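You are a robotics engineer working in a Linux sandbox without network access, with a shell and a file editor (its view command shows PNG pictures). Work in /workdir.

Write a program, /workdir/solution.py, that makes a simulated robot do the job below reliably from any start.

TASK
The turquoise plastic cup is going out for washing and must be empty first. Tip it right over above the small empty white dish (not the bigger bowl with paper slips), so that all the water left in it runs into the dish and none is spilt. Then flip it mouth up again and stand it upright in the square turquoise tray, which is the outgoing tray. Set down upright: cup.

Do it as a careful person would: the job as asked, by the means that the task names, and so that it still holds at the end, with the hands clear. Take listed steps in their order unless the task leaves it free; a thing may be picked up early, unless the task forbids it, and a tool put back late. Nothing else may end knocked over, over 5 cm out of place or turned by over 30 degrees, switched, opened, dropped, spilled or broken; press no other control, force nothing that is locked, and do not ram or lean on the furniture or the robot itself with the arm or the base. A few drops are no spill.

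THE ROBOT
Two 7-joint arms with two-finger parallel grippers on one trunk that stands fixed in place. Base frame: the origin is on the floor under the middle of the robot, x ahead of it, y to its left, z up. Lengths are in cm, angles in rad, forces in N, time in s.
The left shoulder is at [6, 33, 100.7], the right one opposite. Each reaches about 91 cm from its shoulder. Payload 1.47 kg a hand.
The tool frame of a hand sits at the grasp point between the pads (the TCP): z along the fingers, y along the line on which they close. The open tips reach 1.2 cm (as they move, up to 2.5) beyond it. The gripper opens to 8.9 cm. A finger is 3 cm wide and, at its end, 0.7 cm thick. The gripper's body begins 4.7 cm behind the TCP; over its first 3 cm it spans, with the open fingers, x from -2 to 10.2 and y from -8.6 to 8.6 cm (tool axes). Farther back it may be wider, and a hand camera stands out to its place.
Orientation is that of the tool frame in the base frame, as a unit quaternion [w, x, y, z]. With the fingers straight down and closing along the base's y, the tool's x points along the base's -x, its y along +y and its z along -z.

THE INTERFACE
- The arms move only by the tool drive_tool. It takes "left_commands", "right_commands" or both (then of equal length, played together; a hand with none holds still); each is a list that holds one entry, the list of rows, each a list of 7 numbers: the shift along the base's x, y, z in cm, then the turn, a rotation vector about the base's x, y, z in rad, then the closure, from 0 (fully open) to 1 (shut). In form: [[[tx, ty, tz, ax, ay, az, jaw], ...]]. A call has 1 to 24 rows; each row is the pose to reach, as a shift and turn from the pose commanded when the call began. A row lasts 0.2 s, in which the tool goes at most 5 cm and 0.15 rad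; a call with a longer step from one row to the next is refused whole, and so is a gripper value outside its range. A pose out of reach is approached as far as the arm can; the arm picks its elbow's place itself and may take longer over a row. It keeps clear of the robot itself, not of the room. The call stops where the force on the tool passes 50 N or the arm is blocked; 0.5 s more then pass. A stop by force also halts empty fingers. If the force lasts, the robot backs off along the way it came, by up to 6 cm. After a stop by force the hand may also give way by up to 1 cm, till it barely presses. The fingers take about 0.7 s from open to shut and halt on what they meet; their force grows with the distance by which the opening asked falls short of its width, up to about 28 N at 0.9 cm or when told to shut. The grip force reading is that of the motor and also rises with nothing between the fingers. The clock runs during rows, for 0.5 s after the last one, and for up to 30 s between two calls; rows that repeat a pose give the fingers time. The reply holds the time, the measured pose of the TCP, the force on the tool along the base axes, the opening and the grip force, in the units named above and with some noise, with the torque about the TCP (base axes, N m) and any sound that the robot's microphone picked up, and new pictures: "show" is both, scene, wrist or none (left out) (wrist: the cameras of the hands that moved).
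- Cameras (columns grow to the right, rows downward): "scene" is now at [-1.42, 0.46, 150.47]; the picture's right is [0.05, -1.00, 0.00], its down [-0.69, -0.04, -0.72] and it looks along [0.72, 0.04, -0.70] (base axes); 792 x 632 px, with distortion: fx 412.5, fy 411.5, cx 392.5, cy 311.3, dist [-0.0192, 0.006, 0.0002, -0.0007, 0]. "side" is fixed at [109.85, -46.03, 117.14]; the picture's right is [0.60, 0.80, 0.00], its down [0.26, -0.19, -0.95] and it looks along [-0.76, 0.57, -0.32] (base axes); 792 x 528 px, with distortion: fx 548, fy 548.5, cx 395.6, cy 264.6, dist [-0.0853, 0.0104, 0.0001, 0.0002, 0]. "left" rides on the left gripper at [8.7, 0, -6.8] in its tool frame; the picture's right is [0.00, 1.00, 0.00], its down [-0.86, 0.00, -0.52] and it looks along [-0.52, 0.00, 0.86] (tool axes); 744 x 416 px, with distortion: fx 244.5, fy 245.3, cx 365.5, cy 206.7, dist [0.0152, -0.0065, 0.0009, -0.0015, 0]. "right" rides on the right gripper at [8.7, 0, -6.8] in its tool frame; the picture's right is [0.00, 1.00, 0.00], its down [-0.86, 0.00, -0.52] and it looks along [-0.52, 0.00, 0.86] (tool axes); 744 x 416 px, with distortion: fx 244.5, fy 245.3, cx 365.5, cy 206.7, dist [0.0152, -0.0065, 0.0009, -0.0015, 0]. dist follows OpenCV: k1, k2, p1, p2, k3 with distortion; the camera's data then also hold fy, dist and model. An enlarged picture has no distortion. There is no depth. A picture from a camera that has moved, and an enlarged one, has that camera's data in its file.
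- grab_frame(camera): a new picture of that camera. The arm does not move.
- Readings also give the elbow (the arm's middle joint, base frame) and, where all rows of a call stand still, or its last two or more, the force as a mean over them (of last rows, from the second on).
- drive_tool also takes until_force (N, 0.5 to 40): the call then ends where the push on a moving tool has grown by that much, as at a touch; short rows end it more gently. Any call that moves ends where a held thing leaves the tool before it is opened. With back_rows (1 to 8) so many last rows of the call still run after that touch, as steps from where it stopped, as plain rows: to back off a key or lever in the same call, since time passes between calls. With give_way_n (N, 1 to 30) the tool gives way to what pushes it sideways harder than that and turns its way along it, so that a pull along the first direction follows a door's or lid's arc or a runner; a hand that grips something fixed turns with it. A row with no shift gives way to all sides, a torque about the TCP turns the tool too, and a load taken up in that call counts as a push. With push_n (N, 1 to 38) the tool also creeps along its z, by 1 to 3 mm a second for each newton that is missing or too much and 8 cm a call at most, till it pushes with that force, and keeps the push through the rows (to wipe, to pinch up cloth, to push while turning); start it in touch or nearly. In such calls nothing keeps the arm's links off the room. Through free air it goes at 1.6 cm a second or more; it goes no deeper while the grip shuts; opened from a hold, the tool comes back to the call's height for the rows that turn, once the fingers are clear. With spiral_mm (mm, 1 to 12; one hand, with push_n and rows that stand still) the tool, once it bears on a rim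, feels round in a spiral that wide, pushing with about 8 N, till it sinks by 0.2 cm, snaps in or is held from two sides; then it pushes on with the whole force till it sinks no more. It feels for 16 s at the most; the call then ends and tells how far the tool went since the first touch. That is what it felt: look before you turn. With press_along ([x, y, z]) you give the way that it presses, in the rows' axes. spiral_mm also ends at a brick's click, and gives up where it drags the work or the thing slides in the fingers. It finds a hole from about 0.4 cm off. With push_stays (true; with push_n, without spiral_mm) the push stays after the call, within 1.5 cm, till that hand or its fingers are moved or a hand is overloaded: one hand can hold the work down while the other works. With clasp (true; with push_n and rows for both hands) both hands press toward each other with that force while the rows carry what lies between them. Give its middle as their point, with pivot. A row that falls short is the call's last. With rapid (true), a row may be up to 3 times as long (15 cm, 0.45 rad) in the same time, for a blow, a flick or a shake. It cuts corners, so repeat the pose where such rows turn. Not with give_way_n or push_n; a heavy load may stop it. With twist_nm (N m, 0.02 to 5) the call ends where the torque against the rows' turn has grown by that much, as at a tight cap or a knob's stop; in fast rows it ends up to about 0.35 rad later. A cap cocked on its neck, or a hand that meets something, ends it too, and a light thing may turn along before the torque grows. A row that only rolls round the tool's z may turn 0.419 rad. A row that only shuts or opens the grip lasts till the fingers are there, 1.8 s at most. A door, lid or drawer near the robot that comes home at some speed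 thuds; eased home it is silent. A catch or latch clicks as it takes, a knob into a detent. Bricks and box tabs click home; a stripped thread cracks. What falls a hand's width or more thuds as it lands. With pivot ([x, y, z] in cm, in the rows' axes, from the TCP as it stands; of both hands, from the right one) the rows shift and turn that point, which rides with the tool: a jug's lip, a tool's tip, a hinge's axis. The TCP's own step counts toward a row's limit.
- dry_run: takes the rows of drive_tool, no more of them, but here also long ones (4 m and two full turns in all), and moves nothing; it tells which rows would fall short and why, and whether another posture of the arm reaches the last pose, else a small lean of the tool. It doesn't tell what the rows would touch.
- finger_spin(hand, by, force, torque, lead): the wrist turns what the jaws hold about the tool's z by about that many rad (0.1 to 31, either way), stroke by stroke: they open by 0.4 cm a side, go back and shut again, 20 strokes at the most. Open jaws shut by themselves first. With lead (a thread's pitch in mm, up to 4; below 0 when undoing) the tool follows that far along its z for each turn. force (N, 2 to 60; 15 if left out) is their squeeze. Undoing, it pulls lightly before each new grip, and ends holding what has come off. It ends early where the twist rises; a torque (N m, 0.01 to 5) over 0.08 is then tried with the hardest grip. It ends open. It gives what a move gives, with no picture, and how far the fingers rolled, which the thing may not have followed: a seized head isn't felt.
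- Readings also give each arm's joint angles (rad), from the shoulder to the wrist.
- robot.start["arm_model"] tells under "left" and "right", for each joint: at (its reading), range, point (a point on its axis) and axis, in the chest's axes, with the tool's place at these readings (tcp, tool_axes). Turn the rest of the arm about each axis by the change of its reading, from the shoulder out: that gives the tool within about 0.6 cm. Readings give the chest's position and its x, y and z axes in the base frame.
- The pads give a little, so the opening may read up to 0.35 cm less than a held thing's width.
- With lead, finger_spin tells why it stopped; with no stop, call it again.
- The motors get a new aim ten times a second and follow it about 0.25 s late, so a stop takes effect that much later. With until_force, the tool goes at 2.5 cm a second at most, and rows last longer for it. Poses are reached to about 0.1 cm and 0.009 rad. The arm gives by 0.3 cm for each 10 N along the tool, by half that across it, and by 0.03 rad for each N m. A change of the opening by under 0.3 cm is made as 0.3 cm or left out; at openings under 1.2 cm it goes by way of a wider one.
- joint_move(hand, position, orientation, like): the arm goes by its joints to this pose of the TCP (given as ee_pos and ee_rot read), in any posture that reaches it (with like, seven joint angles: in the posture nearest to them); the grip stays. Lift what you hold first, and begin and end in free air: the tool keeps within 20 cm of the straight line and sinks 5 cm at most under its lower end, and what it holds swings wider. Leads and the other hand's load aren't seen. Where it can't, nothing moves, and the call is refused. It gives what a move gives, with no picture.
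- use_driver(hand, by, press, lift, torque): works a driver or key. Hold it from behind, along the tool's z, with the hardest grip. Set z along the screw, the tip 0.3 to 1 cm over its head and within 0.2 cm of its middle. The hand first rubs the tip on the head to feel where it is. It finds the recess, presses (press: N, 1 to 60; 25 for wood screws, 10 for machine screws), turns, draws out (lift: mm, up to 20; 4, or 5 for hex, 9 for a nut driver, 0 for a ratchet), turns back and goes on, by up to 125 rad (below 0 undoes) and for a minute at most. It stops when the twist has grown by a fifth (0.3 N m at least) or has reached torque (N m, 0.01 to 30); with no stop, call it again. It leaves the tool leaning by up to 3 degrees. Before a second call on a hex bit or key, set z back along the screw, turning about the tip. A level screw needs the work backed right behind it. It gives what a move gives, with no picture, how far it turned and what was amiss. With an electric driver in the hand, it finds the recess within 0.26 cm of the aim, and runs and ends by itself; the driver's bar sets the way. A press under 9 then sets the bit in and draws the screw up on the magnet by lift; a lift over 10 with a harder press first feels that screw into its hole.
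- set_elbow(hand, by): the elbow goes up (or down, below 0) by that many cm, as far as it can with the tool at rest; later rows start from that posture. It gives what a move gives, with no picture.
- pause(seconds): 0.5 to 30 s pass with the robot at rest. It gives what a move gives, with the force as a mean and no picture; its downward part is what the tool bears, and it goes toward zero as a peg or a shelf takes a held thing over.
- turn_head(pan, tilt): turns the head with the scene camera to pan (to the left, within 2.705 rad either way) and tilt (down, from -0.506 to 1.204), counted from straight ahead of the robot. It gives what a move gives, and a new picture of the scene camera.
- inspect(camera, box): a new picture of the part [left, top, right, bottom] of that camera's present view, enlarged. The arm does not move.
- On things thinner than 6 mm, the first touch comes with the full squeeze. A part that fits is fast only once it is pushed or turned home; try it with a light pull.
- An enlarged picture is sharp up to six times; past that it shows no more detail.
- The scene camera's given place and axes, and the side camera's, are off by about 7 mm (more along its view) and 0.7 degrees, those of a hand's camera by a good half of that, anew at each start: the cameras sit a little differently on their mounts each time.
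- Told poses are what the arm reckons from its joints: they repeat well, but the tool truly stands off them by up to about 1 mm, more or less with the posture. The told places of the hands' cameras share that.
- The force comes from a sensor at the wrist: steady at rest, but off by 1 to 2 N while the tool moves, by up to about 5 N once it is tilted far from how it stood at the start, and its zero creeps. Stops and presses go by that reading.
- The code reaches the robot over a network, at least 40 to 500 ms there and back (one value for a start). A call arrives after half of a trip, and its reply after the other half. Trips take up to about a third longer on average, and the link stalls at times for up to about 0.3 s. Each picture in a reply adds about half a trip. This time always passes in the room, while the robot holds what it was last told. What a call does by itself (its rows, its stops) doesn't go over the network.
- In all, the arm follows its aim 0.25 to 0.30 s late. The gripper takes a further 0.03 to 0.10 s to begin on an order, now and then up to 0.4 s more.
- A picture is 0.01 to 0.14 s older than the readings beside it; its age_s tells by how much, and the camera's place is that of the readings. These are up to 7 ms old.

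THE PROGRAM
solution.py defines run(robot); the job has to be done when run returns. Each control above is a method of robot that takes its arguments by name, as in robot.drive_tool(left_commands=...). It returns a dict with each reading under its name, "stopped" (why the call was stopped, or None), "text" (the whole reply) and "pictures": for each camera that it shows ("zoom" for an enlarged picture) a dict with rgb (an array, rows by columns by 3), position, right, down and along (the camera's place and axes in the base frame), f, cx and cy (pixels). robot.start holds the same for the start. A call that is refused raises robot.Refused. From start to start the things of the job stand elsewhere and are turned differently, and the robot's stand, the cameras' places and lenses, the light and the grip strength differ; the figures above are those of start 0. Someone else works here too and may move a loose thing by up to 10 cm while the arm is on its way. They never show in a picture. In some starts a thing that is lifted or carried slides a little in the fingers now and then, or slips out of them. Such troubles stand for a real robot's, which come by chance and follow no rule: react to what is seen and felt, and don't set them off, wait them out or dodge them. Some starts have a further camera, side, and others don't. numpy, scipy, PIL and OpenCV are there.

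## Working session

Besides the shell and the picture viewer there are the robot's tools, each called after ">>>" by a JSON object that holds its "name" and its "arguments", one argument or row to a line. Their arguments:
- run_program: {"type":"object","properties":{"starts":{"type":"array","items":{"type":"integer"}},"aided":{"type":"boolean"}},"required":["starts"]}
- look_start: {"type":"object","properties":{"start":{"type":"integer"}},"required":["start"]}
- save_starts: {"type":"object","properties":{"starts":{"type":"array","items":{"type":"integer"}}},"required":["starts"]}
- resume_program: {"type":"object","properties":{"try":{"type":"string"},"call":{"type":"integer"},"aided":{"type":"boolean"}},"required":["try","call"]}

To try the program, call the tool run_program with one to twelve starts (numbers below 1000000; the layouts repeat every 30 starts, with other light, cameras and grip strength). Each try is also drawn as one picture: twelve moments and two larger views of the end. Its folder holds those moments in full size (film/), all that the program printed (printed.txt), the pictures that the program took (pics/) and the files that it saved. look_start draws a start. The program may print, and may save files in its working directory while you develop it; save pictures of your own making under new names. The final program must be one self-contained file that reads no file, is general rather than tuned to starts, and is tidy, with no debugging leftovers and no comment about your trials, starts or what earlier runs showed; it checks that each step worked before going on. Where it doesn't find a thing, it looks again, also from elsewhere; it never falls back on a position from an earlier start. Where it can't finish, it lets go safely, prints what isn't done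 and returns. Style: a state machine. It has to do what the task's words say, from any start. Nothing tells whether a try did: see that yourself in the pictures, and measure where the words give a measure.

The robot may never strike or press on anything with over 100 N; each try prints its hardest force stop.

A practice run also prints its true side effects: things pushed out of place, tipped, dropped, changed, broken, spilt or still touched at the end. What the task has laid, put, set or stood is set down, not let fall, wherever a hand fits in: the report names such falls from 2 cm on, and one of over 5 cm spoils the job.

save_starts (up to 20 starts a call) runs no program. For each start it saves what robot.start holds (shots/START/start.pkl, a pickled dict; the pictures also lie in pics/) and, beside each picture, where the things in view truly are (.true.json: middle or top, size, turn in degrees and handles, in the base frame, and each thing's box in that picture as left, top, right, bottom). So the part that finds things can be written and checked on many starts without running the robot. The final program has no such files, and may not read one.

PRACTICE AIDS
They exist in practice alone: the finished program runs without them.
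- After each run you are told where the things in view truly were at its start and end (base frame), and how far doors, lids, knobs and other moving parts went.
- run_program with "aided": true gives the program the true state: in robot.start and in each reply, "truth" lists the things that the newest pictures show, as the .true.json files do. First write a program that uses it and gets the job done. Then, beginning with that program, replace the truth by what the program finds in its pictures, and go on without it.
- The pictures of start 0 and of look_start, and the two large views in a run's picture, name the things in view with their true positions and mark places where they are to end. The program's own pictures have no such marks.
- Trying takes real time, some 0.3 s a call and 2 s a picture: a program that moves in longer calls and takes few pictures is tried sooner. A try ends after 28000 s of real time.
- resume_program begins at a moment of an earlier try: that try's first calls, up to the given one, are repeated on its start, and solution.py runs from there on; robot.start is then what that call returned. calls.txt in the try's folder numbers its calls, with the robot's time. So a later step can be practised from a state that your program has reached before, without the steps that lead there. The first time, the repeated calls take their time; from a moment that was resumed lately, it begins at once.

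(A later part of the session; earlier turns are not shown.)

```bash
cd /workdir; cat src/c_plan.py src/d_rig.py
```

```text
# ------------------------------------------------------------------------- planning

# The hand as balls in the tool frame: x, y, z, radius.
HAND_BALLS = np.array(
    [(0.0, side * y, z, r) for side in (-1, 1)
     for y, z, r in ((4.2, 0.3, 1.6), (4.6, -2.5, 1.7), (6.8, -5.8, 1.6), (2.6, -7.2, 2.9), (1.7, -11.5, 3.5))]
    + [(-4.2, 0, -9.2, 2.0), (-4.2, 0, -10.8, 2.0), (9.0, 0, -8.2, 2.2), (5.5, 0, -11.3, 1.0),
       (0, 0, -15.5, 4.0), (0, 0, -20.5, 4.0), (0, 0, -26.0, 4.2)])
LINK_RADII = np.array([4.5, 4.5, 4.6, 4.6, 4.8, 5.5, 7.0, 7.5])
BALL_RADII = np.r_[HAND_BALLS[:, 3], LINK_RADII]

POUR_HOLD, CARRY_HOLD = 6.0, 6.5       # the TCP above the cup's foot, to pour and just to carry
LOWEST_HOLD = 4.6                      # below this the hand comes too near the desk
GRIP_SHORT = 0.4                       # the TCP before the cup's axis
PITCHES = np.radians([15.0, 21.0, 28.0, 36.0])
PICK_UP_PITCHES = np.radians([-2.0, 6.0, 15.0, 25.0, 36.0, 48.0])
FOOT, MOUTH = Pose(np.zeros(3), np.eye(3)), Pose(CUP_HEIGHT * UP, turn(xyz(np.pi, 0, 0)))  # the cup's ends
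LEANS = (0.0, 0.08, 0.16, 0.24, 0.32)
AIMS = np.array([(0.0, 0.0), (-1.0, 0.0), (-2.0, 0.0), (1.5, 0.0), (0.0, 1.3), (1.3, 1.3)])
ASIDES = np.r_[np.zeros((1, 3)), ring(np.arange(16) * np.pi / 8, 13.0, 0.0)[0]]
WATCH = np.array([-0.15, -0.85, 0.0, 2.28, 0.28, 1.33, 2.45])  # the joints of an idle arm
STAND_OFF = 9.0                        # the open hand comes and goes this far along its z
HOVER_Z = 105.0                        # of the TCP, where the arm may swing freely
CARRY_Z = DISH_TOP_Z + 1.2             # of the cup's foot
RIGHTING_Z = 88.5                      # of the TCP, where a fallen cup can be turned upright
POUR_GAP = 1.5                         # between the dish's rim and the lowest part above it
WRIST_REACH = 64.9                     # from the shoulder, with the arm straight
ELBOW_OUT = 46.0                       # the links stay this near the robot's middle plane
MAST, MAST_ROOM = xyz(-3.0, 0.0, 0.0), 7.0  # the post that bears the head
SWING_FLOOR_Z = 91.0                   # a swing of the joints keeps the whole arm above this
BETWEEN_HANDS = xyz(58.0, 0.0, 0.0)
HANDOVER_COST = 5.0


class Arm:
    """The kinematics of one arm, for many postures at once."""

    def __init__(self, start, hand):
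        model = start["arm_model"][hand]
        chest = Pose(np.array(start["chest position"]), np.array(start["chest axes"]).T)
        self.hand = hand
        self.zero = np.array(model["at"])
        self.low, self.high = np.array(model["range"]).T
        self.points = chest.place + apply(chest.axes, model["point"])
        self.axes = unit(apply(chest.axes, model["axis"]))
        self.tool = within(chest, Pose(model["tcp"], Rotation.from_matrix(np.transpose(model["tool_axes"])).as_matrix()))
        self.cross = np.cross(np.eye(3), self.axes[:, None])
        self.shoulder = self.points[0]
        self.mirror = -np.sign(self.shoulder[1])

    def forward(self, joints):
        """The tool's pose, and a point and the axis of each joint."""
        change = (joints - self.zero)[..., None, None]
        turns = np.eye(3) + np.sin(change) * self.cross + (1 - np.cos(change)) * (self.cross @ self.cross)
        frame = Pose(np.zeros((len(joints), 3)), np.tile(np.eye(3), (len(joints), 1, 1)))
        points, axes = np.empty((2, len(joints), 7, 3))
        for k in range(7):
            points[:, k], axes[:, k] = frame.place + frame.axes @ self.points[k], frame.axes @ self.axes[k]
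            turned = frame.axes @ turns[:, k]
            frame = Pose(points[:, k] - turned @ self.points[k], turned)
        return within(frame, self.tool), points, axes

    def solve(self, joints, goal, rounds):
        """Go toward the goal by the least joint motion, as the robot's own drive does."""
        for _ in range(rounds):
            tool, points, axes = self.forward(joints)
            error = np.c_[goal.place - tool.place, 20.0 * turn_between(tool.axes, goal.axes)]
            rates = np.concatenate([np.cross(axes, tool.place[:, None] - points), 20.0 * axes], -1)
            gram = np.swapaxes(rates, 1, 2) @ rates + 0.5 * np.eye(6)
            step = (rates @ np.linalg.solve(gram, error[..., None]))[..., 0]
            joints = joints + step / np.maximum(1.0, np.abs(step).max(-1, keepdims=True) / 0.4)
        return joints

    def balls(self, tool, points, axes):
        """The middles of the balls that stand for the hand and the arm."""
        wrist, elbow = points[:, 5], points[:, 3]
        back = -self.mirror * axes[:, 4]
        links = [wrist + 4.0 * axes[:, 5], wrist - 4.0 * axes[:, 5], wrist + 6.0 * back, wrist + 12.0 * back,
                 wrist + 18.0 * back, (wrist + 18.0 * back + elbow) / 2, elbow, (elbow + self.shoulder) / 2]
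        hand = tool.place[:, None] + HAND_BALLS[:, :3] @ np.swapaxes(tool.axes, 1, 2)
        return np.concatenate([hand, np.stack(links, 1)], 1)

    def balls_at(self, joints):
        return self.balls(*self.forward(joints[None]))[0]

    def seeds(self, place):
        """First guesses of postures with the hand level, for all ways of the elbow and the wrist."""
        bearing = self.mirror * self.bearing(place)
        return np.array([(bearing + swing, 0.9, -1.2 * swing, 1.7, roll, bend, -roll)
                         for swing in (-0.35, 0.15, 0.65) for roll in np.linspace(-2.5, 2.5, 5)
                         for bend in (-0.6, 0.7)])

    def bearing(self, place):
        return np.arctan2(place[..., 1] - self.shoulder[1], place[..., 0] - self.shoulder[0])


def upright(place, heading):
    return Pose(place + 0.0 * xyz(heading, 0, 0), turn(xyz(0, 0, heading)))


def facing(cup, toward):
    """The cup's frame, turned about its axis so that x points as nearly as it can toward a direction."""
    axis = cup.axes[..., 2]
    across = unit(np.cross(axis, toward))
    return Pose(cup.place, np.stack(np.broadcast_arrays(np.cross(across, axis), across, axis), -1))


def lying(spot, heading):
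    """The frame of a cup that lies on its side at a spot, with x downward."""
    tilt = np.arctan2(1.0, CUP_FLARE)
    cup = fallen(tilt * np.cos(heading), tilt * np.sin(heading))
    return facing(Pose(spot + cup.place, cup.axes), -UP)


def side_hold(pitch, height):
    """The tool's pose in the cup's frame: from behind, camera up, dipping by the pitch."""
    level = np.array([[0.0, 0.0, 1.0], [0.0, -1.0, 0.0], [1.0, 0.0, 0.0]])
    return Pose(xyz(-GRIP_SHORT, 0.0 * pitch, height), turn(xyz(0, pitch, 0)) @ level)


def leaning(hold, lean):
    """The hold with the cup leant forward on the edge of its foot, which raises the wrist."""
    axes, edge = turn(xyz(0, lean, 0)), xyz(CUP_FOOT_R, 0, 0)
    return within(Pose(edge - axes @ edge, axes), hold)


def stood_off(tool):
    return Pose(tool.place - STAND_OFF * tool.axes[..., 2], tool.axes)


def underside(tool):
    """The height of the hand's lowest part."""
    return (tool.place[..., 2:] + tool.axes[..., 2, :] @ HAND_BALLS[:, :3].T - HAND_BALLS[:, 3]).min(-1)


def carrying(place, heading, hold):
    return within(at_height(upright(place, heading), CARRY_Z - np.minimum(underside(hold), 0.0)), hold)


def pouring(dish, way, hold, tilt):
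    """The tool's pose with the cup tipped to one side by tilt, its lip low over the dish.

    The hand keeps its heading.  The lip stays a little before the dish's middle, since the
    stream leaves it with some speed; the way's aim shifts it along the heading and toward that
    side.  Its aside takes the emptied cup off the dish while the mouth comes up.
    """
    heading, side, aim = way["pour_heading"], way["side"], way["aim"]
    dish = dish + smooth(np.interp(tilt, np.radians([10, 115]), [1.0, 0.0])) * way["aside"]
    tipped = turn(xyz(side * tilt, 0, 0))
    pointing = (tipped @ hold.axes)[..., 2]
    yaw = turn(xyz(0, 0, heading - np.arctan2(pointing[..., 1], pointing[..., 0])))
    axes = yaw @ tipped
    before = np.interp(tilt, np.radians([0, 45, 70, 120, 180]), [-1.0, 1.0, 1.4, 1.0, 3.0])
    lip = dish + apply(yaw, xyz(aim[..., 0], side * (before - aim[..., 1]), 0))
    foot = lip - apply(axes, xyz(0, -side * CUP_RIM_R, CUP_HEIGHT))
    tool = within(Pose(foot * (1, 1, 0), axes), hold)
    lowest_cup = min(-CUP_FOOT_R * np.sin(tilt), CUP_HEIGHT * np.cos(tilt) - CUP_RIM_R * np.sin(tilt))
    rise = DISH_TOP_Z + POUR_GAP - np.minimum(underside(tool), lowest_cup)
    return Pose(tool.place + xyz(0, 0, rise), tool.axes)


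class Ways(dict):
    """Candidate motions side by side: every entry is an array with one row for each."""

    @classmethod
    def holding(cls, hold, joints, leans=(0.0,)):
        """Ways that begin in this posture, with the cup held so and leant by one of the leans."""
        leans = np.array(leans)
        hold = leaning(hold, leans)
        return cls(cost=20.0 * leans, lean=leans, joints=np.tile(joints, (len(leans), 1)),
                   hold_place=hold.place, hold_axes=hold.axes)

    @classmethod
    def open(cls, height, pitches=PITCHES, end=FOOT):
        """Ways whose posture and pitch are still open, with the hold this far from an end of the cup."""
        hold = within(end, side_hold(pitches, height))
        return cls(cost=4.0 * np.abs(pitches - PITCHES[0]), hold_place=hold.place, hold_axes=hold.axes)

    @property
    def count(self):
        return len(self["cost"])

    @property
    def hold(self):
        return Pose(self["hold_place"], self["hold_axes"])

    def take(self, rows):
        return Ways({name: column[rows] for name, column in self.items()})

    def branch(self, **choices):
        ways = self
        for name, values in choices.items():
            count = ways.count
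            ways = ways.take(np.repeat(np.arange(count), len(values)))
            ways[name] = np.asarray(values)[np.tile(np.arange(len(values)), count)]
        return ways

    def best(self, count, alike=0.6):
        """The cheapest ways, and of those whose joints are now alike only one."""
        order = np.argsort(self["cost"])
        kinds = np.c_[self["joints"] / alike, self["hold_axes"][:, 2] / 0.02][order].round()
        return self.take(order[np.sort(np.unique(kinds, axis=0, return_index=True)[1])][:count])

    def cheapest(self):
        return self.take(self["cost"].argmin()) if self.count else None


def cheapest_of(ways):
    return min((way for way in ways if way is not None), key=lambda way: way["cost"], default=None)


def short_of(value, wanted):
    return np.maximum(wanted - value, 0.0) ** 2


class Planner:
    """Plays candidate motions of one arm through and rates them."""

    def __init__(self, arm, desk, dish, tray, other_balls):
        self.arm, self.desk, self.dish, self.tray, self.other_balls = arm, desk, dish, tray, other_balls

    def bareness(self, spots):
        """How much more room than it needs a cup would have at spots of the mat."""
        desk = self.desk
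        return np.min([desk.lookup(desk.mat, spots) - 5.0, desk.lookup(desk.to_tall, spots) - 12.0,
                       apart(spots, self.dish) - 13.0, apart(spots, self.tray) - 14.0], axis=0)

    def free_spots(self):
        """Bare spots of the mat, well apart, the likeliest to suit both hands first."""
        cells = self.desk.cells[::3, ::3].reshape(-1, 3)
        cells = cells[self.bareness(cells) > 0.0]
        spots = []
        for cell in cells[np.argsort(apart(cells, BETWEEN_HANDS))]:
            if all(apart(cell, spot) > 7.0 for spot in spots):
                spots.append(cell)
        return spots[:10]

    def strain(self, joints, goal=None, hold=None):
        """What a posture costs for nearness to things and to the arm's limits; inf if it won't do."""
        arm, desk = self.arm, self.desk
        tool, points, axes = arm.forward(joints)
        balls = arm.balls(tool, points, axes)

        def from_post(place, radius, top):
            return np.hypot(np.maximum(apart(balls, place) - radius, 0), np.maximum(balls[..., 2] - top, 0))

        others = np.linalg.norm(balls[:, 4::2, None] - self.other_balls[4::2], axis=-1) - BALL_RADII[4::2]
        room = np.min([balls[..., 2] - MAT_Z, from_post(self.dish, DISH_R + 0.4, DISH_TOP_Z),
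                       from_post(self.tray, 1.35 * TRAY_HALF, TRAY_TOP_Z),
                       desk.lookup(desk.to_tall, balls) - 1.0], axis=0) - BALL_RADII
        room = np.minimum(room.min(-1), (others.min(-1) - BALL_RADII[4::2]).min(-1) - 3.0)
        room = np.minimum(room, (from_post(arm.shoulder, 8.0, arm.shoulder[2] + 8.0) - BALL_RADII)[:, :-5].min(-1))
        room = np.minimum(room, (apart(balls, MAST) - MAST_ROOM - BALL_RADII).min(-1))
        room = np.minimum(room, ELBOW_OUT - np.abs(balls[..., 1]).max(-1))
        if hold is not None:
            middle = within(within(tool, inverse(hold)), Pose(CUP_MIDDLE, np.eye(3))).place
            room = np.minimum(room, desk.lookup(desk.to_tall, middle) - CUP_RIM_R - 2.5)
        clutter = (desk.lookup(desk.to_low, balls) - BALL_RADII).min(-1)
        slack = np.minimum(joints - arm.low, arm.high - joints).min(-1)
        spare = WRIST_REACH - np.linalg.norm(points[:, 5] - arm.shoulder, axis=-1)
        cost = (short_of(room, 2.5) + 0.1 * short_of(clutter, 2.0) + 20.0 * short_of(slack, 0.3)
                + 0.5 * short_of(spare, 2.5) + 0.1 * joints[:, 2] ** 2)
        works = (room > 0.4) & (slack > 0.04) & (spare > 0.15)
        if goal is not None:
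            works &= np.linalg.norm(goal.place - tool.place, axis=-1) < 0.3
            works &= np.linalg.norm(turn_between(tool.axes, goal.axes), axis=-1) < 0.02
        return np.where(works, cost, np.inf)

    def play(self, ways, goal_of, steps, laden=True):
        """Follow goal_of(ways, share) from share 0 to 1, and keep the ways that get through."""
        ways = Ways(ways, worst=0.0 * ways["cost"])
        for step in range(1, steps + 1):
            if not ways.count:
                break
            goal = goal_of(ways, step / steps)
            joints = self.arm.solve(ways["joints"], goal, 4)
            jump = np.abs(joints - ways["joints"]).max(-1)
            cost = self.strain(joints, goal, ways.hold if laden else None) + 10.0 * short_of(-jump, -0.45)
            ways.update(joints=joints, worst=np.maximum(ways["worst"], cost), cost=ways["cost"] + 0.1 * jump)
            ways = ways.take(np.isfinite(cost) & (jump < 0.9))
        return Ways(ways, cost=ways["cost"] + ways["worst"])

    def go(self, ways, end_of, steps, laden=True):
        """Play straight moves from where the ways are to the poses end_of(ways)."""
        if not ways.count:
            return ways
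        here, end = self.arm.forward(ways["joints"])[0], end_of(ways)
        ways = Ways(ways, a=here.place, b=here.axes, c=end.place, d=end.axes)
        return self.play(ways, lambda w, share: between(Pose(w["a"], w["b"]), Pose(w["c"], w["d"]), share),
                         steps, laden)

    def enter(self, ways, pose_of, place):
        """Give open ways all the postures in which the tool has the pose pose_of(ways), near a place."""
        ways = ways.branch(joints=self.arm.seeds(place))
        joints = (self.arm.solve(ways["joints"], pose_of(ways), 25) + np.pi) % (2 * np.pi) - np.pi
        works = np.isfinite(self.strain(joints, pose_of(ways), ways.hold)) & (joints[:, 1] > 0.0)
        return Ways(ways, joints=joints).take(works).best(500, 0.35)

    def leave(self, ways, pose_of):
        """Continue ways that end at the cup: draw back, rise and check the swing home."""
        ways = self.go(ways, lambda w: stood_off(pose_of(w)), 3, laden=False)
        ways = self.go(ways, lambda w: at_height(stood_off(pose_of(w)), HOVER_Z), 5, laden=False)
        if ways.count:
            swing = np.concatenate([WATCH + share * (ways["joints"] - WATCH) for share in np.arange(1, 8) / 8])
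            lowest = (self.arm.balls(*self.arm.forward(swing))[..., 2] - BALL_RADII).min(-1)
            strain = np.where(lowest > SWING_FLOOR_Z, self.strain(swing), np.inf)
            ways["cost"] = ways["cost"] + strain.reshape(7, -1).max(0)
        return ways.take(np.isfinite(ways["cost"]))

    def carry(self, ways, place, heading):
        """Bring the cup over a place, at any heading.  Open ways take any posture there."""
        def above(w):
            return carrying(place, w[heading], w.hold)

        ways = ways.branch(askew=np.radians(np.arange(-66.0, 67.0, 4.0 if "lean" in ways else 12.0)))
        ways.update({heading: self.arm.bearing(place) + ways["askew"], "cost": ways["cost"] + 0.2 * ways["askew"] ** 2})
        return self.go(ways, above, 10) if "joints" in ways else self.enter(ways, above, place)

    def pour(self, ways):
        """Continue ways that hold the cup: over to the dish, right over and back."""
        def tipped(w, share):
            return pouring(self.dish, w, w.hold, share * np.pi)

        nearer = self.dish + 2.0 * unit((self.arm.shoulder - self.dish) * (1, 1, 0))
        ways = self.carry(ways, nearer, "pour_heading").branch(side=(-1.0, 1.0), aim=AIMS, aside=ASIDES[:1])
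        ways["cost"] = ways["cost"] + 0.6 * (ways["aim"] ** 2).sum(-1)
        ways = ways.take(np.abs(ways["joints"][:, 6] + self.arm.mirror * ways["side"] * np.pi) < 4.2)
        ways = self.go(ways, lambda w: tipped(w, 0.0), 1)
        ways = self.play(Ways(ways, before=ways["joints"]), tipped, 12)
        return Ways(ways, joints=ways["before"]).best(120)

    def flip(self, ways, poured, tilt):
        """Continue ways that hold the cup tipped as it was poured: turn it up, ending over bare mat."""
        ways = ways.branch(aside=ASIDES, **{name: [poured[name]] for name in ("pour_heading", "side", "aim")})
        spots = self.dish + ways["aside"]
        ways["cost"] = 0.15 * apart(spots, self.tray) + 0.1 * short_of(self.bareness(spots), 0.0)
        return self.play(ways, lambda w, share: pouring(self.dish, w, w.hold, (1.0 - share) * tilt), 14)

    def put(self, ways, place, heading="put_heading"):
        """Continue ways that hold the cup: stand it at the place, let go, draw back and swing home."""
        def standing(w):
            return within(upright(place, w[heading]), w.hold)

        ways = self.carry(ways, place, heading)
        ways = self.leave(self.go(Ways(ways, before=ways["joints"]), standing, 2), standing)
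        return Ways(ways, joints=ways["before"], hover=ways["joints"])

    def fetch(self, ways, cup):
        """Begin ways by fetching the standing cup, which is putting it there played backward."""
        ways = self.put(Ways(ways, after=ways["joints"]), cup, "grasp_heading")
        toward = xyz(np.cos(ways["grasp_heading"]), np.sin(ways["grasp_heading"]), 0.0)
        return Ways(ways, joints=ways["after"], entry=ways["hover"], toward=toward).best(80)

    def pick_up(self, ways, cup):
        """Begin open ways by taking a fallen cup and raising it as it is."""
        def grasping(w):
            return within(facing(cup, w["toward"]), w.hold)

        ways = ways.branch(toward=ring(np.arange(24) * np.pi / 12, 1.0, 0.0)[0] @ cup.axes.T)
        ways = self.enter(ways.take(underside(grasping(ways)) > MAT_Z), grasping, cup.place)
        ways = self.leave(Ways(ways, before=ways["joints"]), grasping)
        ways = Ways(ways, joints=ways["before"], entry=ways["joints"]).best(60)
        return self.go(ways, lambda w: at_height(grasping(w), RIGHTING_Z), 2)

    def right_up(self, cup):
        """The best way to pick up a fallen cup, turn it upright in the air and go on."""
        ways = self.pick_up(Ways.open(POUR_HOLD, PICK_UP_PITCHES), cup)
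        return self.finish(self.carry(ways, cup.place, "level_heading").best(80))

    def lay_down(self, cup):
        """The best way to take a fallen cup by its foot end and lay it on its side within easy reach."""
        def laying(w):
            return within(lying(w["spot"], w["lay_heading"]), w.hold)

        ways = self.pick_up(Ways.open(POUR_HOLD, PICK_UP_PITCHES, MOUTH), cup).best(20)
        ways = ways.branch(spot=np.reshape(self.free_spots(), (-1, 3)), lay_heading=np.arange(12) * np.pi / 6)
        ways["cost"] = ways["cost"] + 0.2 * ways["spot"][:, 0] + np.cos(ways["lay_heading"])
        ways = self.go(ways, lambda w: at_height(laying(w), RIGHTING_Z), 12)
        return self.leave(self.go(ways, laying, 2), laying).cheapest()

    def finish(self, ways):
        """The best of the ways, ending in the tray or else, at a price, in a handover."""
        ends = [self.put(ways, self.tray).cheapest(), Ways(ways, cost=ways["cost"] + HANDOVER_COST).cheapest()]
        return cheapest_of(ends)

# --------------------------------------------------------------------------- moving

ROW_CM, ROW_RAD, MOST_ROWS = 4.6, 0.13, 23
OPEN_WIDTH = 8.9


class Setback(Exception):
    """A step did not go as it should."""


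def row_lengths(first, second):
    """How many rows the step from one pose to another needs."""
    return max(np.linalg.norm(second.place - first.place) / ROW_CM,
               np.linalg.norm(turn_between(first.axes, second.axes)) / ROW_RAD)


def eased(first, second, count):
    """Poses of a straight move that begins and ends gently."""
    return [between(first, second, share) for share in smooth(np.arange(1, count + 1) / count)]


class Readings(dict):
    """What the robot told at one moment."""

    def tool(self, hand):
        w, x, y, z = self[f"{hand}_ee_rot"]
        return Pose(np.array(self[f"{hand}_ee_pos"], float), Rotation.from_quat([x, y, z, w]).as_matrix())

    def joints(self, hand):
        return np.array(self[f"{hand}_joint angles"], float)

    def width(self, hand):
        return self[f"{hand}_gripper_width"]

    def pinch(self, hand):
        return self[f"{hand}_finger_force"]


class Rig:
    """The robot's controls in terms of poses and views."""

    def __init__(self, robot):
        self.robot = robot
        self.now = Readings(robot.start)
        self.arms = {hand: Arm(robot.start, hand) for hand in HANDS}
        self.openings = dict.fromkeys(HANDS, OPEN_WIDTH)
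        self.mounts = {}
        self.mat_colours = {}

    def call(self, control, **arguments):
        """Run a control.  Returns why it stopped early, if it did."""
        try:
            reply = getattr(self.robot, control)(**arguments)
        except self.robot.Refused as refusal:
            raise Setback(f"{control} was refused: {refusal}") from refusal
        self.now = Readings({**self.now, **reply})
        return reply.get("stopped")

    def drive(self, hand, poses, **options):
        here, closure = self.now.tool(hand), 1.0 - self.openings[hand] / OPEN_WIDTH
        rows = [np.r_[pose.place - here.place, turn_between(here.axes, pose.axes), closure].tolist() for pose in poses]
        return self.call("drive_tool", **{f"{hand}_commands": [rows]}, **options)

    def follow(self, hand, poses):
        """Go through the poses, a row or more for each, and check that the hand kept to them."""
        rows, last = [], self.now.tool(hand)
        for pose in poses:
            count = int(row_lengths(last, pose)) + 1
            rows += [between(last, pose, (k + 1) / count) for k in range(count)]
            last = pose
        for first in range(0, len(rows), MOST_ROWS):
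            part = rows[first:first + MOST_ROWS]
            stopped, here = self.drive(hand, part), self.now.tool(hand)
            if stopped:
                raise Setback(stopped)
            if np.linalg.norm(here.place - part[-1].place) > 1.0 or row_lengths(here, part[-1]) > 0.8:
                raise Setback(f"the {hand} hand fell short of its pose")

    def move(self, hand, goal, speed=0.9):
        """Go straight to a pose, at no more than this share of the top speed."""
        here = self.now.tool(hand)
        count = 1.5 * row_lengths(here, goal) / speed + 1
        legs = int(np.ceil(count / MOST_ROWS))
        for leg in range(legs):
            ends = between(here, goal, leg / legs), between(here, goal, (leg + 1) / legs)
            self.follow(hand, eased(*ends, int(np.ceil(count / legs))))

    def swing(self, hand, joints):
        """Go to a posture by the joints, in legs short enough to keep to their straight line."""
        first = self.now.joints(hand)
        if np.abs(joints - first).max() < 0.05:
            return
        legs = int(np.abs(joints - first)[:6].max() / 1.5) + 1
        for like in np.linspace(first, joints, legs + 1)[1:]:
            pose = self.arms[hand].forward(like[None])[0]
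            x, y, z, w = Rotation.from_matrix(pose.axes[0]).as_quat().tolist()
            stopped = self.call("joint_move", hand=hand, position=pose.place[0].tolist(),
                                orientation=[w, x, y, z], like=like.tolist())
            if stopped:
                raise Setback(stopped)

    def grip(self, hand, opening):
        self.openings[hand] = min(opening, OPEN_WIDTH)
        self.drive(hand, 3 * [self.now.tool(hand)])

    def bite(self, hand):
        """By how much more the fingers are asked to close than they have."""
        return self.now.width(hand) - self.openings[hand]

    def snap(self, camera):
        """The readings with a new picture of the camera."""
        self.call("grab_frame", camera=camera)
        return self.now

    def view(self, camera, moment):
        """The camera's view at a moment, with the robot's own parts left out."""
        view = View(moment["pictures"][camera])
        for hand, arm in self.arms.items():
            if hand == camera:
                view.remount(moment.tool(hand), self.mounts[hand])
                hide_hand(view, moment.tool(hand), moment.width(hand))
            else:
                hide_balls(view, arm.balls_at(moment.joints(hand)), BALL_RADII)
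        view.mat = self.mat_colours[camera] = view.mat_colour(self.mat_colours.get(camera, MAT_COLOUR))
        return view
```

```bash
cd /workdir; cat src/e_job.py
```

```text
# -------------------------------------------------------------------------- the job

FOOTPRINT = {"cup": 6.5, "dish": 7.0, "tray": 7.5}

# Postures that look down on the desk: from above its middle, from nearer, from farther out.
LOOKOUTS = np.array([(0.27, 0.35, 0.0, 1.27, 0.0, 1.52, -2.87),
                     (0.25, -0.2, 0.0, 1.85, 0.0, 1.45, -2.89),
                     (0.25, 0.62, 0.0, 0.88, 0.0, 1.55, -2.89)])
TILTS = np.radians(np.r_[np.arange(0.0, 28.0, 4.0), np.arange(28.0, 124.0, 2.5), np.linspace(126.0, 180.0, 11)])
CARRY_SPEED = 0.45
SQUEEZE = 0.32             # the step by which the fingers tighten
BITE = 0.55                # on a tipped cup they are asked to close by this much more than they can
FIRM_N = 8.0               # the least pinch of a sound grip
WIDTH_ERROR = 0.38         # the opening on a cup that is held as planned is right to within this
OFF_CENTRE = 1.8           # the most by which the open fingers are shifted to a cup between them
FINGER_PLAY = 0.7          # between a pad and the cup that it lets go of
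MOVED = 1.5                # a thing seen this far from its place calls for a new plan
TRUST = 0.4                # of a lesser difference, which is partly error, this share is believed
SLID = 0.5                 # a cup that has slid this far in the fingers calls for a new plan
RIGHT_OVER = 2.5           # tipped this far, the cup holds no water
DRAIN_S = 3.0
TOUCH_N = 4.0
ON_RIM = 1.2               # a cup that touches this far above the mat has met the tray's rim
MOST_VISITS = 16           # of any one state, before the job is given up


def other(hand):
    return HANDS[1 - HANDS.index(hand)]


def grip_width(height):
    """What the fingers read on the cup at this height of the TCP."""
    return 2 * (CUP_FOOT_R + CUP_FLARE * height) + 0.15


def around(place, reach):
    return [(middle - reach, middle + reach) for middle in place[:2]]


def tilt_of(cup):
    return np.arccos(np.clip(cup.axes[2, 2], -1.0, 1.0))


def mouth_of(cup):
    return cup.place + CUP_HEIGHT * cup.axes[:, 2]


def moved_by(first, second):
    return max(apart(first.place, second.place), apart(mouth_of(first), mouth_of(second)))


class Job:
    """The state machine.  Each state is a method that returns the next state, or None at the end."""

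    def __init__(self, robot):
        self.rig = Rig(robot)
        self.kinds = {"cup": CUP, "dish": DISH, "tray": TRAY}
        self.poses = {}       # of the things, as last seen
        self.biases = {}      # what a camera at rest misjudges a thing's place by
        self.desk = None
        self.lookouts = None  # those not yet used since the cup was last handled
        self.hand = None      # the one at work; the other watches
        self.way = None       # its plan
        self.hold = None      # its tool's pose in the cup's frame, while it has the cup
        self.width = None     # and its opening when that was last known
        self.emptied = False
        self.dropped = False  # the cup came to where it is by a fall

    def run(self):
        state, visits = self.look_afresh, Counter()
        while state is not None:
            visits[state] += 1
            if visits[state] > MOST_VISITS:
                state = self.give_up
            try:
                state = state()
            except Setback as setback:
                print(f"{state.__name__}: {setback}")
                state = self.recover

    # ---- what is known

    @property
    def tool(self):
        return self.rig.now.tool(self.hand)

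    @property
    def held(self):
        """The pose of the cup in the hand."""
        return within(self.tool, inverse(self.hold))

    @property
    def dish(self):
        return self.poses["dish"].place

    @property
    def tray(self):
        return xyz(*self.poses["tray"].place[:2], TRAY_FLOOR_Z)

    def has_fallen(self):
        return self.kinds["cup"] is not CUP

    def has_slid(self):
        """Whether the cup sits otherwise in the fingers than when the way was planned."""
        return np.linalg.norm(leaning(self.hold, self.way["lean"]).place - self.way.hold.place) > SLID

    def is_delivered(self):
        in_tray = apart(self.poses["cup"].place, self.tray) < TRAY_HALF - CUP_FOOT_R + 0.5
        return in_tray and self.emptied and not self.dropped and not self.has_fallen()

    def raising(self):
        """The state that raises the held cup, by the kind of way that was planned."""
        if "lay_heading" in self.way:
            return self.lay_down
        if "level_heading" in self.way:
            return self.right_up
        return self.turn_up if "side" in self.way and tilt_of(self.held) > 0.5 else self.lift

    # ---- sensing

    def squeeze(self, least_width, bite=0.0):
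        """Tighten the fingers until they press on the cup; False if they get to the least width.

        They are never told to shut, which would wedge the tapered cup out of them.
        """
        rig, hand = self.rig, self.hand
        while rig.now.width(hand) > least_width and rig.bite(hand) < bite + 2 * SQUEEZE:
            if rig.now.pinch(hand) > FIRM_N and rig.bite(hand) > bite:
                break
            rig.grip(hand, rig.openings[hand] - SQUEEZE)
        return rig.now.width(hand) > least_width

    def ease(self):
        """Go back to a light grip, which is enough while the upright cup hangs by its taper."""
        if self.rig.bite(self.hand) > BITE:
            self.rig.grip(self.hand, self.rig.openings[self.hand] + SQUEEZE)

    def feel(self, bite=0.0):
        """Keep hold of the cup and follow its sliding: the opening tells how far up it the fingers are."""
        if not self.squeeze(grip_width(0.0), bite):
            self.emptied = self.emptied or tilt_of(self.held) > RIGHT_OVER
            if not self.emptied:
                print("The cup fell before it was right over, so water may have been spilt.")
            self.let_go(dropped=True)
            raise Setback("the cup has left the fingers")
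        width = self.rig.now.width(self.hand)
        self.hold = Pose(self.hold.place + (width - self.width) / (2 * CUP_FLARE) * UP, self.hold.axes)
        self.width = width

    def look(self, camera):
        """A new view.  Away from the tray, whose colour it shares, it also shows how the cup is held."""
        if self.hold is None:
            return self.rig.view(camera, self.rig.snap(camera))
        self.feel()
        view = self.rig.view(camera, self.rig.snap(camera))
        if camera == self.hand and apart(self.held.place, self.tray) > 13.0:
            cup = held_cup(view, self.held)
            self.hold = self.hold if cup is None else within(inverse(cup), self.tool)
        return view.without(cup_hull(self.held))

    def search(self, name, views, area=WORK_AREA, least_seen=0.4):
        """Look for one thing, with what could be mistaken for it or stand before it left out."""
        if name == "cup" and "dish" in self.poses:
            views = [view.outside(self.dish) for view in views]
        if name == "cup" and "tray" in self.poses:
            views = [view.without(tray_hull(self.poses["tray"])) for view in views]
        elif name != "cup" and "cup" in self.poses and self.hold is None:
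            views = [view.without(cup_hull(self.poses["cup"])) for view in views]
        return find(views, self.kinds[name], area, least_seen)

    def identify(self, name, views):
        """Find a thing anywhere on the desk.  Once it has been handled, the cup may have fallen over."""
        if name == "cup" and self.hand is not None:
            self.kinds[name] = FALLEN_CUP
            cup = self.search(name, views)
            if cup is not None and tilt_of(cup) > 0.25:
                self.kinds[name] = as_it_lies(cup)
                return cup
            self.kinds[name] = CUP
        return self.search(name, views)

    def locate(self, *names):
        """Find things anew, with more cameras where one is hidden or seems to have moved.

        Returns for each how far it is from where it was, or None if no camera shows it.
        """
        views, found, open_names = {}, {}, names
        for camera in (self.hand, other(self.hand), "scene"):
            views[camera] = self.look(camera)
            for name in open_names:
                usable = [view if source == self.hand else view.shifted(-self.biases[source, name])
                          for source, view in views.items() if source == self.hand or (source, name) in self.biases]
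                match = self.search(name, usable, around(self.poses[name].place, 14.0), 0.55)
                if match is not None:
                    found[name] = match
            moves = {name: moved_by(match, self.poses[name]) for name, match in found.items()}
            open_names = [name for name in names if moves.get(name, np.inf) > MOVED]
            if not open_names:
                break
        for name, match in found.items():
            old, trust = self.poses[name].place, 1.0 if moves[name] > MOVED else TRUST
            self.poses[name] = Pose(old + trust * (match.place - old), match.axes)
        return [moves.get(name) for name in names]

    # ---- planning

    def planner(self, hand):
        return Planner(self.rig.arms[hand], self.desk, self.dish, self.tray, self.rig.arms[other(hand)].balls_at(WATCH))

    def from_here(self, leans=(0.0,)):
        return Ways.holding(self.hold, self.rig.now.joints(self.hand), leans)

    def rest_of_job(self, hand):
        """Ways for a hand to go on with the cup, wherever it will have fetched it."""
        if self.emptied:
            return self.planner(hand).put(Ways.open(CARRY_HOLD), self.tray).best(120)
        return self.planner(hand).pour(Ways.open(POUR_HOLD))

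    def best_way(self, hand):
        """How a hand best takes the cup, so that it can do the rest."""
        planner, cup = self.planner(hand), self.poses["cup"]
        if self.has_fallen():
            return planner.right_up(cup) or planner.lay_down(cup)
        fetched = planner.fetch(self.rest_of_job(hand), cup.place)
        return fetched.cheapest() if self.emptied else planner.finish(fetched)

    def grasp_pose(self):
        return within(facing(self.poses["cup"], self.way["toward"]), self.way.hold)

    def pour_pose(self, tilt):
        return pouring(self.dish, self.way, self.hold, tilt)

    # ---- acting

    def park(self, hand):
        tool = self.rig.now.tool(hand)
        if tool.place[2] < HOVER_Z - 1.0:
            self.rig.move(hand, at_height(tool, HOVER_Z))
        self.rig.swing(hand, WATCH)

    def tip(self, tilts):
        """Roll the cup through the tilts, a part at a time so as to follow its sliding."""
        for part in np.array_split(tilts, len(tilts) // 20 + 1):
            self.feel(BITE)
            self.rig.follow(self.hand, [self.pour_pose(tilt) for tilt in part])

    def bring_over(self, place, speed):
        """Bring the cup, as it now sits in the fingers, over the place where it is to stand."""
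        hold = leaning(self.hold, self.way["lean"])
        self.rig.move(self.hand, carrying(place, self.way["put_heading"], hold), speed)

    def carry_to_mat(self, spots):
        """Bring the cup over the first of the spots to which there is a way; False if there is none."""
        for spot in spots:
            way = self.planner(self.hand).put(self.from_here(LEANS), spot).cheapest()
            if way is not None:
                self.way = way
                self.bring_over(spot, CARRY_SPEED)
                self.look(self.hand)
                self.bring_over(spot, 0.3)
                return True
        return False

    def lower(self):
        """Go straight down until the cup is felt to touch.  Returns how far above the mat it then is."""
        def gap():
            return cup_hull(self.held)[:, 2].min() - MAT_Z

        depths = gap() - np.r_[np.linspace(gap(), min(gap(), 1.2), 8)[1:], np.linspace(1.0, -3.0, 16)]
        poses = [Pose(self.tool.place - depth * UP, self.tool.axes) for depth in np.maximum(depths, 0.0)]
        touched = self.rig.drive(self.hand, poses, until_force=TOUCH_N)
        self.feel()
        if not touched:
            raise Setback("the cup did not touch down")
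        return gap()

    def let_go(self, dropped):
        self.poses["cup"] = upright(xyz(*self.held.place[:2], MAT_Z), 0.0)
        self.hold, self.dropped = None, dropped

    # ---- the states

    def look_afresh(self):
        self.lookouts = iter(LOOKOUTS)
        return self.survey

    def survey(self):
        """Find the three things and what else stands about, from one lookout after another."""
        rig = self.rig
        moments, missing = {hand: [rig.snap(hand)] for hand in HANDS}, set()
        for lookout in self.lookouts:
            views = []
            for hand in HANDS:
                rig.swing(hand, lookout)
            for hand in HANDS:
                moments[hand] = [moments[hand][-1], rig.snap(hand)]
                if hand not in rig.mounts:
                    rig.mounts[hand] = mount_error([moment["pictures"][hand] for moment in moments[hand]],
                                                   moments[hand][0].tool(hand))
                views += [rig.view(hand, moment) for moment in moments[hand]]
            missing = set(self.kinds)
            for name in ("tray", "cup", "dish", "tray"):
                found = self.identify(name, views) if name in missing else None
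                if found is not None:
                    self.poses[name] = found
                    missing.remove(name)
            if "cup" not in missing:
                missing -= {name for name, pose in self.poses.items()
                            if apart(pose.place, self.poses["cup"].place) < FOOTPRINT[name] + CUP_HEIGHT}
            if not missing:
                self.desk = Desk(views, [(pose.place + pose.axes @ CUP_MIDDLE, FOOTPRINT[name])
                                         for name, pose in self.poses.items()])
                return self.take_watch
        print("Not found from any lookout:", ", ".join(sorted(missing)) or "a clear way for either hand")
        return self.give_up

    def take_watch(self):
        """Park both arms, and learn how the things look from there and from the head."""
        for hand in HANDS:
            self.park(hand)
        if self.is_delivered():
            return self.finish
        self.biases = {}
        for camera, most in (("left", 2.5), ("right", 2.5), ("scene", 5.5)):
            view = self.look(camera)
            for name, pose in self.poses.items():
                found = self.search(name, [view], around(pose.place, most + 5.0))
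                if found is not None and apart(found.place, pose.place) < most:
                    self.biases[camera, name] = found.place - pose.place
        return self.plan

    def plan(self):
        """Choose the hand and its way.  What seems to bar all ways is looked at from elsewhere."""
        ways = {hand: self.best_way(hand) for hand in HANDS}
        self.way = cheapest_of(ways.values())
        if self.way is None:
            return self.survey
        self.hand = next(hand for hand in HANDS if ways[hand] is self.way)
        return self.approach

    def approach(self):
        """Come down behind the cup and put the open fingers round it, looking at every stop."""
        rig, hand = self.rig, self.hand
        rig.swing(hand, self.way["entry"])
        if max(move or 0.0 for move in self.locate("cup", "dish", "tray")) > MOVED:
            return self.start_over
        rig.move(hand, stood_off(self.grasp_pose()))
        cup, = self.locate("cup")
        if cup is None:
            raise Setback("the cup is not where it was")
        if cup > MOVED:
            return self.start_over
        rig.move(hand, stood_off(self.grasp_pose()), 0.3)
        rig.move(hand, self.grasp_pose(), 0.35)
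        return self.grasp

    def grasp(self):
        """Centre the fingers on the cup and close them."""
        rig, hand = self.rig, self.hand
        expected = facing(self.poses["cup"], self.way["toward"])
        cup = held_cup(self.look(hand), expected)
        end = MOUTH if self.way.hold.place[2] > CUP_MIDDLE[2] else FOOT
        shift = np.inf if cup is None else within(cup, end).place - within(expected, end).place
        if np.linalg.norm(shift) < OFF_CENTRE:
            self.poses["cup"] = Pose(expected.place + shift, expected.axes)
            rig.move(hand, self.grasp_pose(), 0.2)
            width = grip_width(self.way.hold.place[2])
            rig.grip(hand, width - SQUEEZE)
            if self.squeeze(width - WIDTH_ERROR) and rig.now.width(hand) < width + WIDTH_ERROR:
                self.hold, self.width = self.way.hold, rig.now.width(hand)
                return self.raising()
            rig.grip(hand, OPEN_WIDTH)
        rig.move(hand, stood_off(self.tool), 0.4)
        raise Setback("the cup is not between the fingers")

    def right_up(self):
        """Raise the fallen cup and turn it upright."""
        self.kinds["cup"] = CUP
        self.feel(BITE)
        self.rig.move(self.hand, at_height(self.tool, RIGHTING_Z), CARRY_SPEED)
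        self.rig.move(self.hand, carrying(self.poses["cup"].place, self.way["level_heading"], self.hold))
        self.ease()
        return self.route

    def lay_down(self):
        """Raise the fallen cup and bring it over the mat, turned so that it can be picked up better."""
        self.feel(BITE)
        laying = within(lying(self.way["spot"], self.way["lay_heading"]), self.hold)
        self.rig.move(self.hand, at_height(self.tool, RIGHTING_Z), CARRY_SPEED)
        self.rig.move(self.hand, at_height(laying, RIGHTING_Z))
        self.rig.move(self.hand, at_height(laying, laying.place[2] + 3.0))
        return self.set_down

    def lift(self):
        """Bring the cup upright to the height at which it is carried."""
        heading = np.arctan2(-self.held.axes[0, 1], self.held.axes[1, 1])
        self.rig.move(self.hand, carrying(self.held.place, heading, self.hold), 0.25)
        return self.route

    def route(self):
        """With the cup in hand, look at what comes next and plan the way there."""
        self.locate("tray" if self.emptied else "dish")
        if tilt_of(self.held) > 0.1 or self.held.place[2] < CARRY_Z - 0.6:
            return self.lift
        if self.hold.place[2] < LOWEST_HOLD:
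            return self.regrip
        planner = self.planner(self.hand)
        if self.emptied:
            self.way = planner.put(self.from_here(LEANS[:2]), self.tray).cheapest()
        else:
            self.way = planner.finish(planner.pour(self.from_here()))
        if self.way is None:
            return self.regrip
        return self.carry_to_tray if self.emptied else self.carry_to_dish

    def carry_to_dish(self):
        self.rig.move(self.hand, self.pour_pose(0.0), CARRY_SPEED)
        dish, = self.locate("dish")
        return self.route if (dish or 0.0) > MOVED or self.has_slid() else self.pour

    def pour(self):
        """Tip the cup slowly right over, and let it drain."""
        self.tip(TILTS)
        self.rig.call("pause", seconds=DRAIN_S)
        self.feel()
        if tilt_of(self.held) < np.radians(165.0):
            raise Setback("the cup did not go right over")
        self.emptied = True
        return self.turn_up

    def turn_up(self):
        """Flip the cup mouth up again.  Once empty, it leaves the filled dish as it turns."""
        tilt = tilt_of(self.held)
        if self.emptied:
            self.way = self.planner(self.hand).flip(self.from_here(), self.way, tilt).cheapest() or self.way
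        self.tip(np.linspace(tilt, 0.0, int(tilt / 0.09) + 2))
        self.ease()
        return self.route

    def carry_to_tray(self):
        self.bring_over(self.tray, CARRY_SPEED)
        tray, = self.locate("tray")
        if (tray or 0.0) > MOVED or self.has_slid():
            return self.route
        self.bring_over(self.tray, 0.3)
        return self.set_down

    def regrip(self):
        """Carry the cup to a bare spot of the mat from which a new hold, by either hand, can do the rest."""
        rests = {hand: self.rest_of_job(hand) for hand in HANDS}
        if self.carry_to_mat(spot for spot in self.planner(self.hand).free_spots()
                             if any(self.planner(hand).fetch(rests[hand], spot).count for hand in HANDS)):
            return self.set_down
        print("There is no spot on the mat from which the cup can go on.")
        return self.give_up

    def set_down(self):
        """Lower the cup until it rests.

        If it touches early at the tray, it has met the rim or hangs lower than was thought.
        It is then carried that much higher, and taken anew from the mat.
        """
        gap = self.lower()
        if gap > ON_RIM and apart(self.held.place, self.tray) < 2 * TRAY_HALF:
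            self.hold = Pose(self.hold.place + gap * UP, self.hold.axes)
            self.lift()
            return self.regrip
        return self.release

    def release(self):
        """Let go, with the fingers spread no more than needed, draw back and park."""
        rig, hand = self.rig, self.hand
        self.let_go(dropped=False)
        rig.grip(hand, rig.now.width(hand) + 2 * FINGER_PLAY)
        rig.move(hand, stood_off(self.tool), 0.4)
        rig.grip(hand, OPEN_WIDTH)
        self.park(hand)
        return self.look_afresh if self.has_fallen() else self.check

    def check(self):
        """See that the cup stands where it was put."""
        cup, _ = self.locate("cup", "tray")
        if cup is None:
            raise Setback("the cup is not seen standing")
        return self.finish if self.is_delivered() else self.plan

    def start_over(self):
        self.park(self.hand)
        return self.plan

    def recover(self):
        """After a setback, go on with the cup if it is still held, else look for it afresh."""
        if self.hold is not None:
            self.rig.call("pause", seconds=1.0)
            self.feel()
            return self.raising()
        if self.hand is not None:
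            self.rig.grip(self.hand, OPEN_WIDTH)
            self.park(self.hand)
        return self.look_afresh

    def give_up(self):
        """Put the cup down if it is still held, and get the hands clear, whichever of the steps fail."""
        def to_mat():
            self.raising()()
            if not self.has_fallen():
                self.carry_to_mat(self.planner(self.hand).free_spots())

        for step in (to_mat, self.lower, self.release):
            with suppress(Setback):
                if self.hold is not None:
                    step()
        for hand in HANDS:
            with suppress(Setback):
                self.park(hand)
        print("Not done: the cup is not standing in the tray" + ("." if self.emptied else ", and it is not emptied."))

    def finish(self):
        print("Done: the cup is empty and stands in the tray.")


def run(robot):
    Job(robot).run()
```

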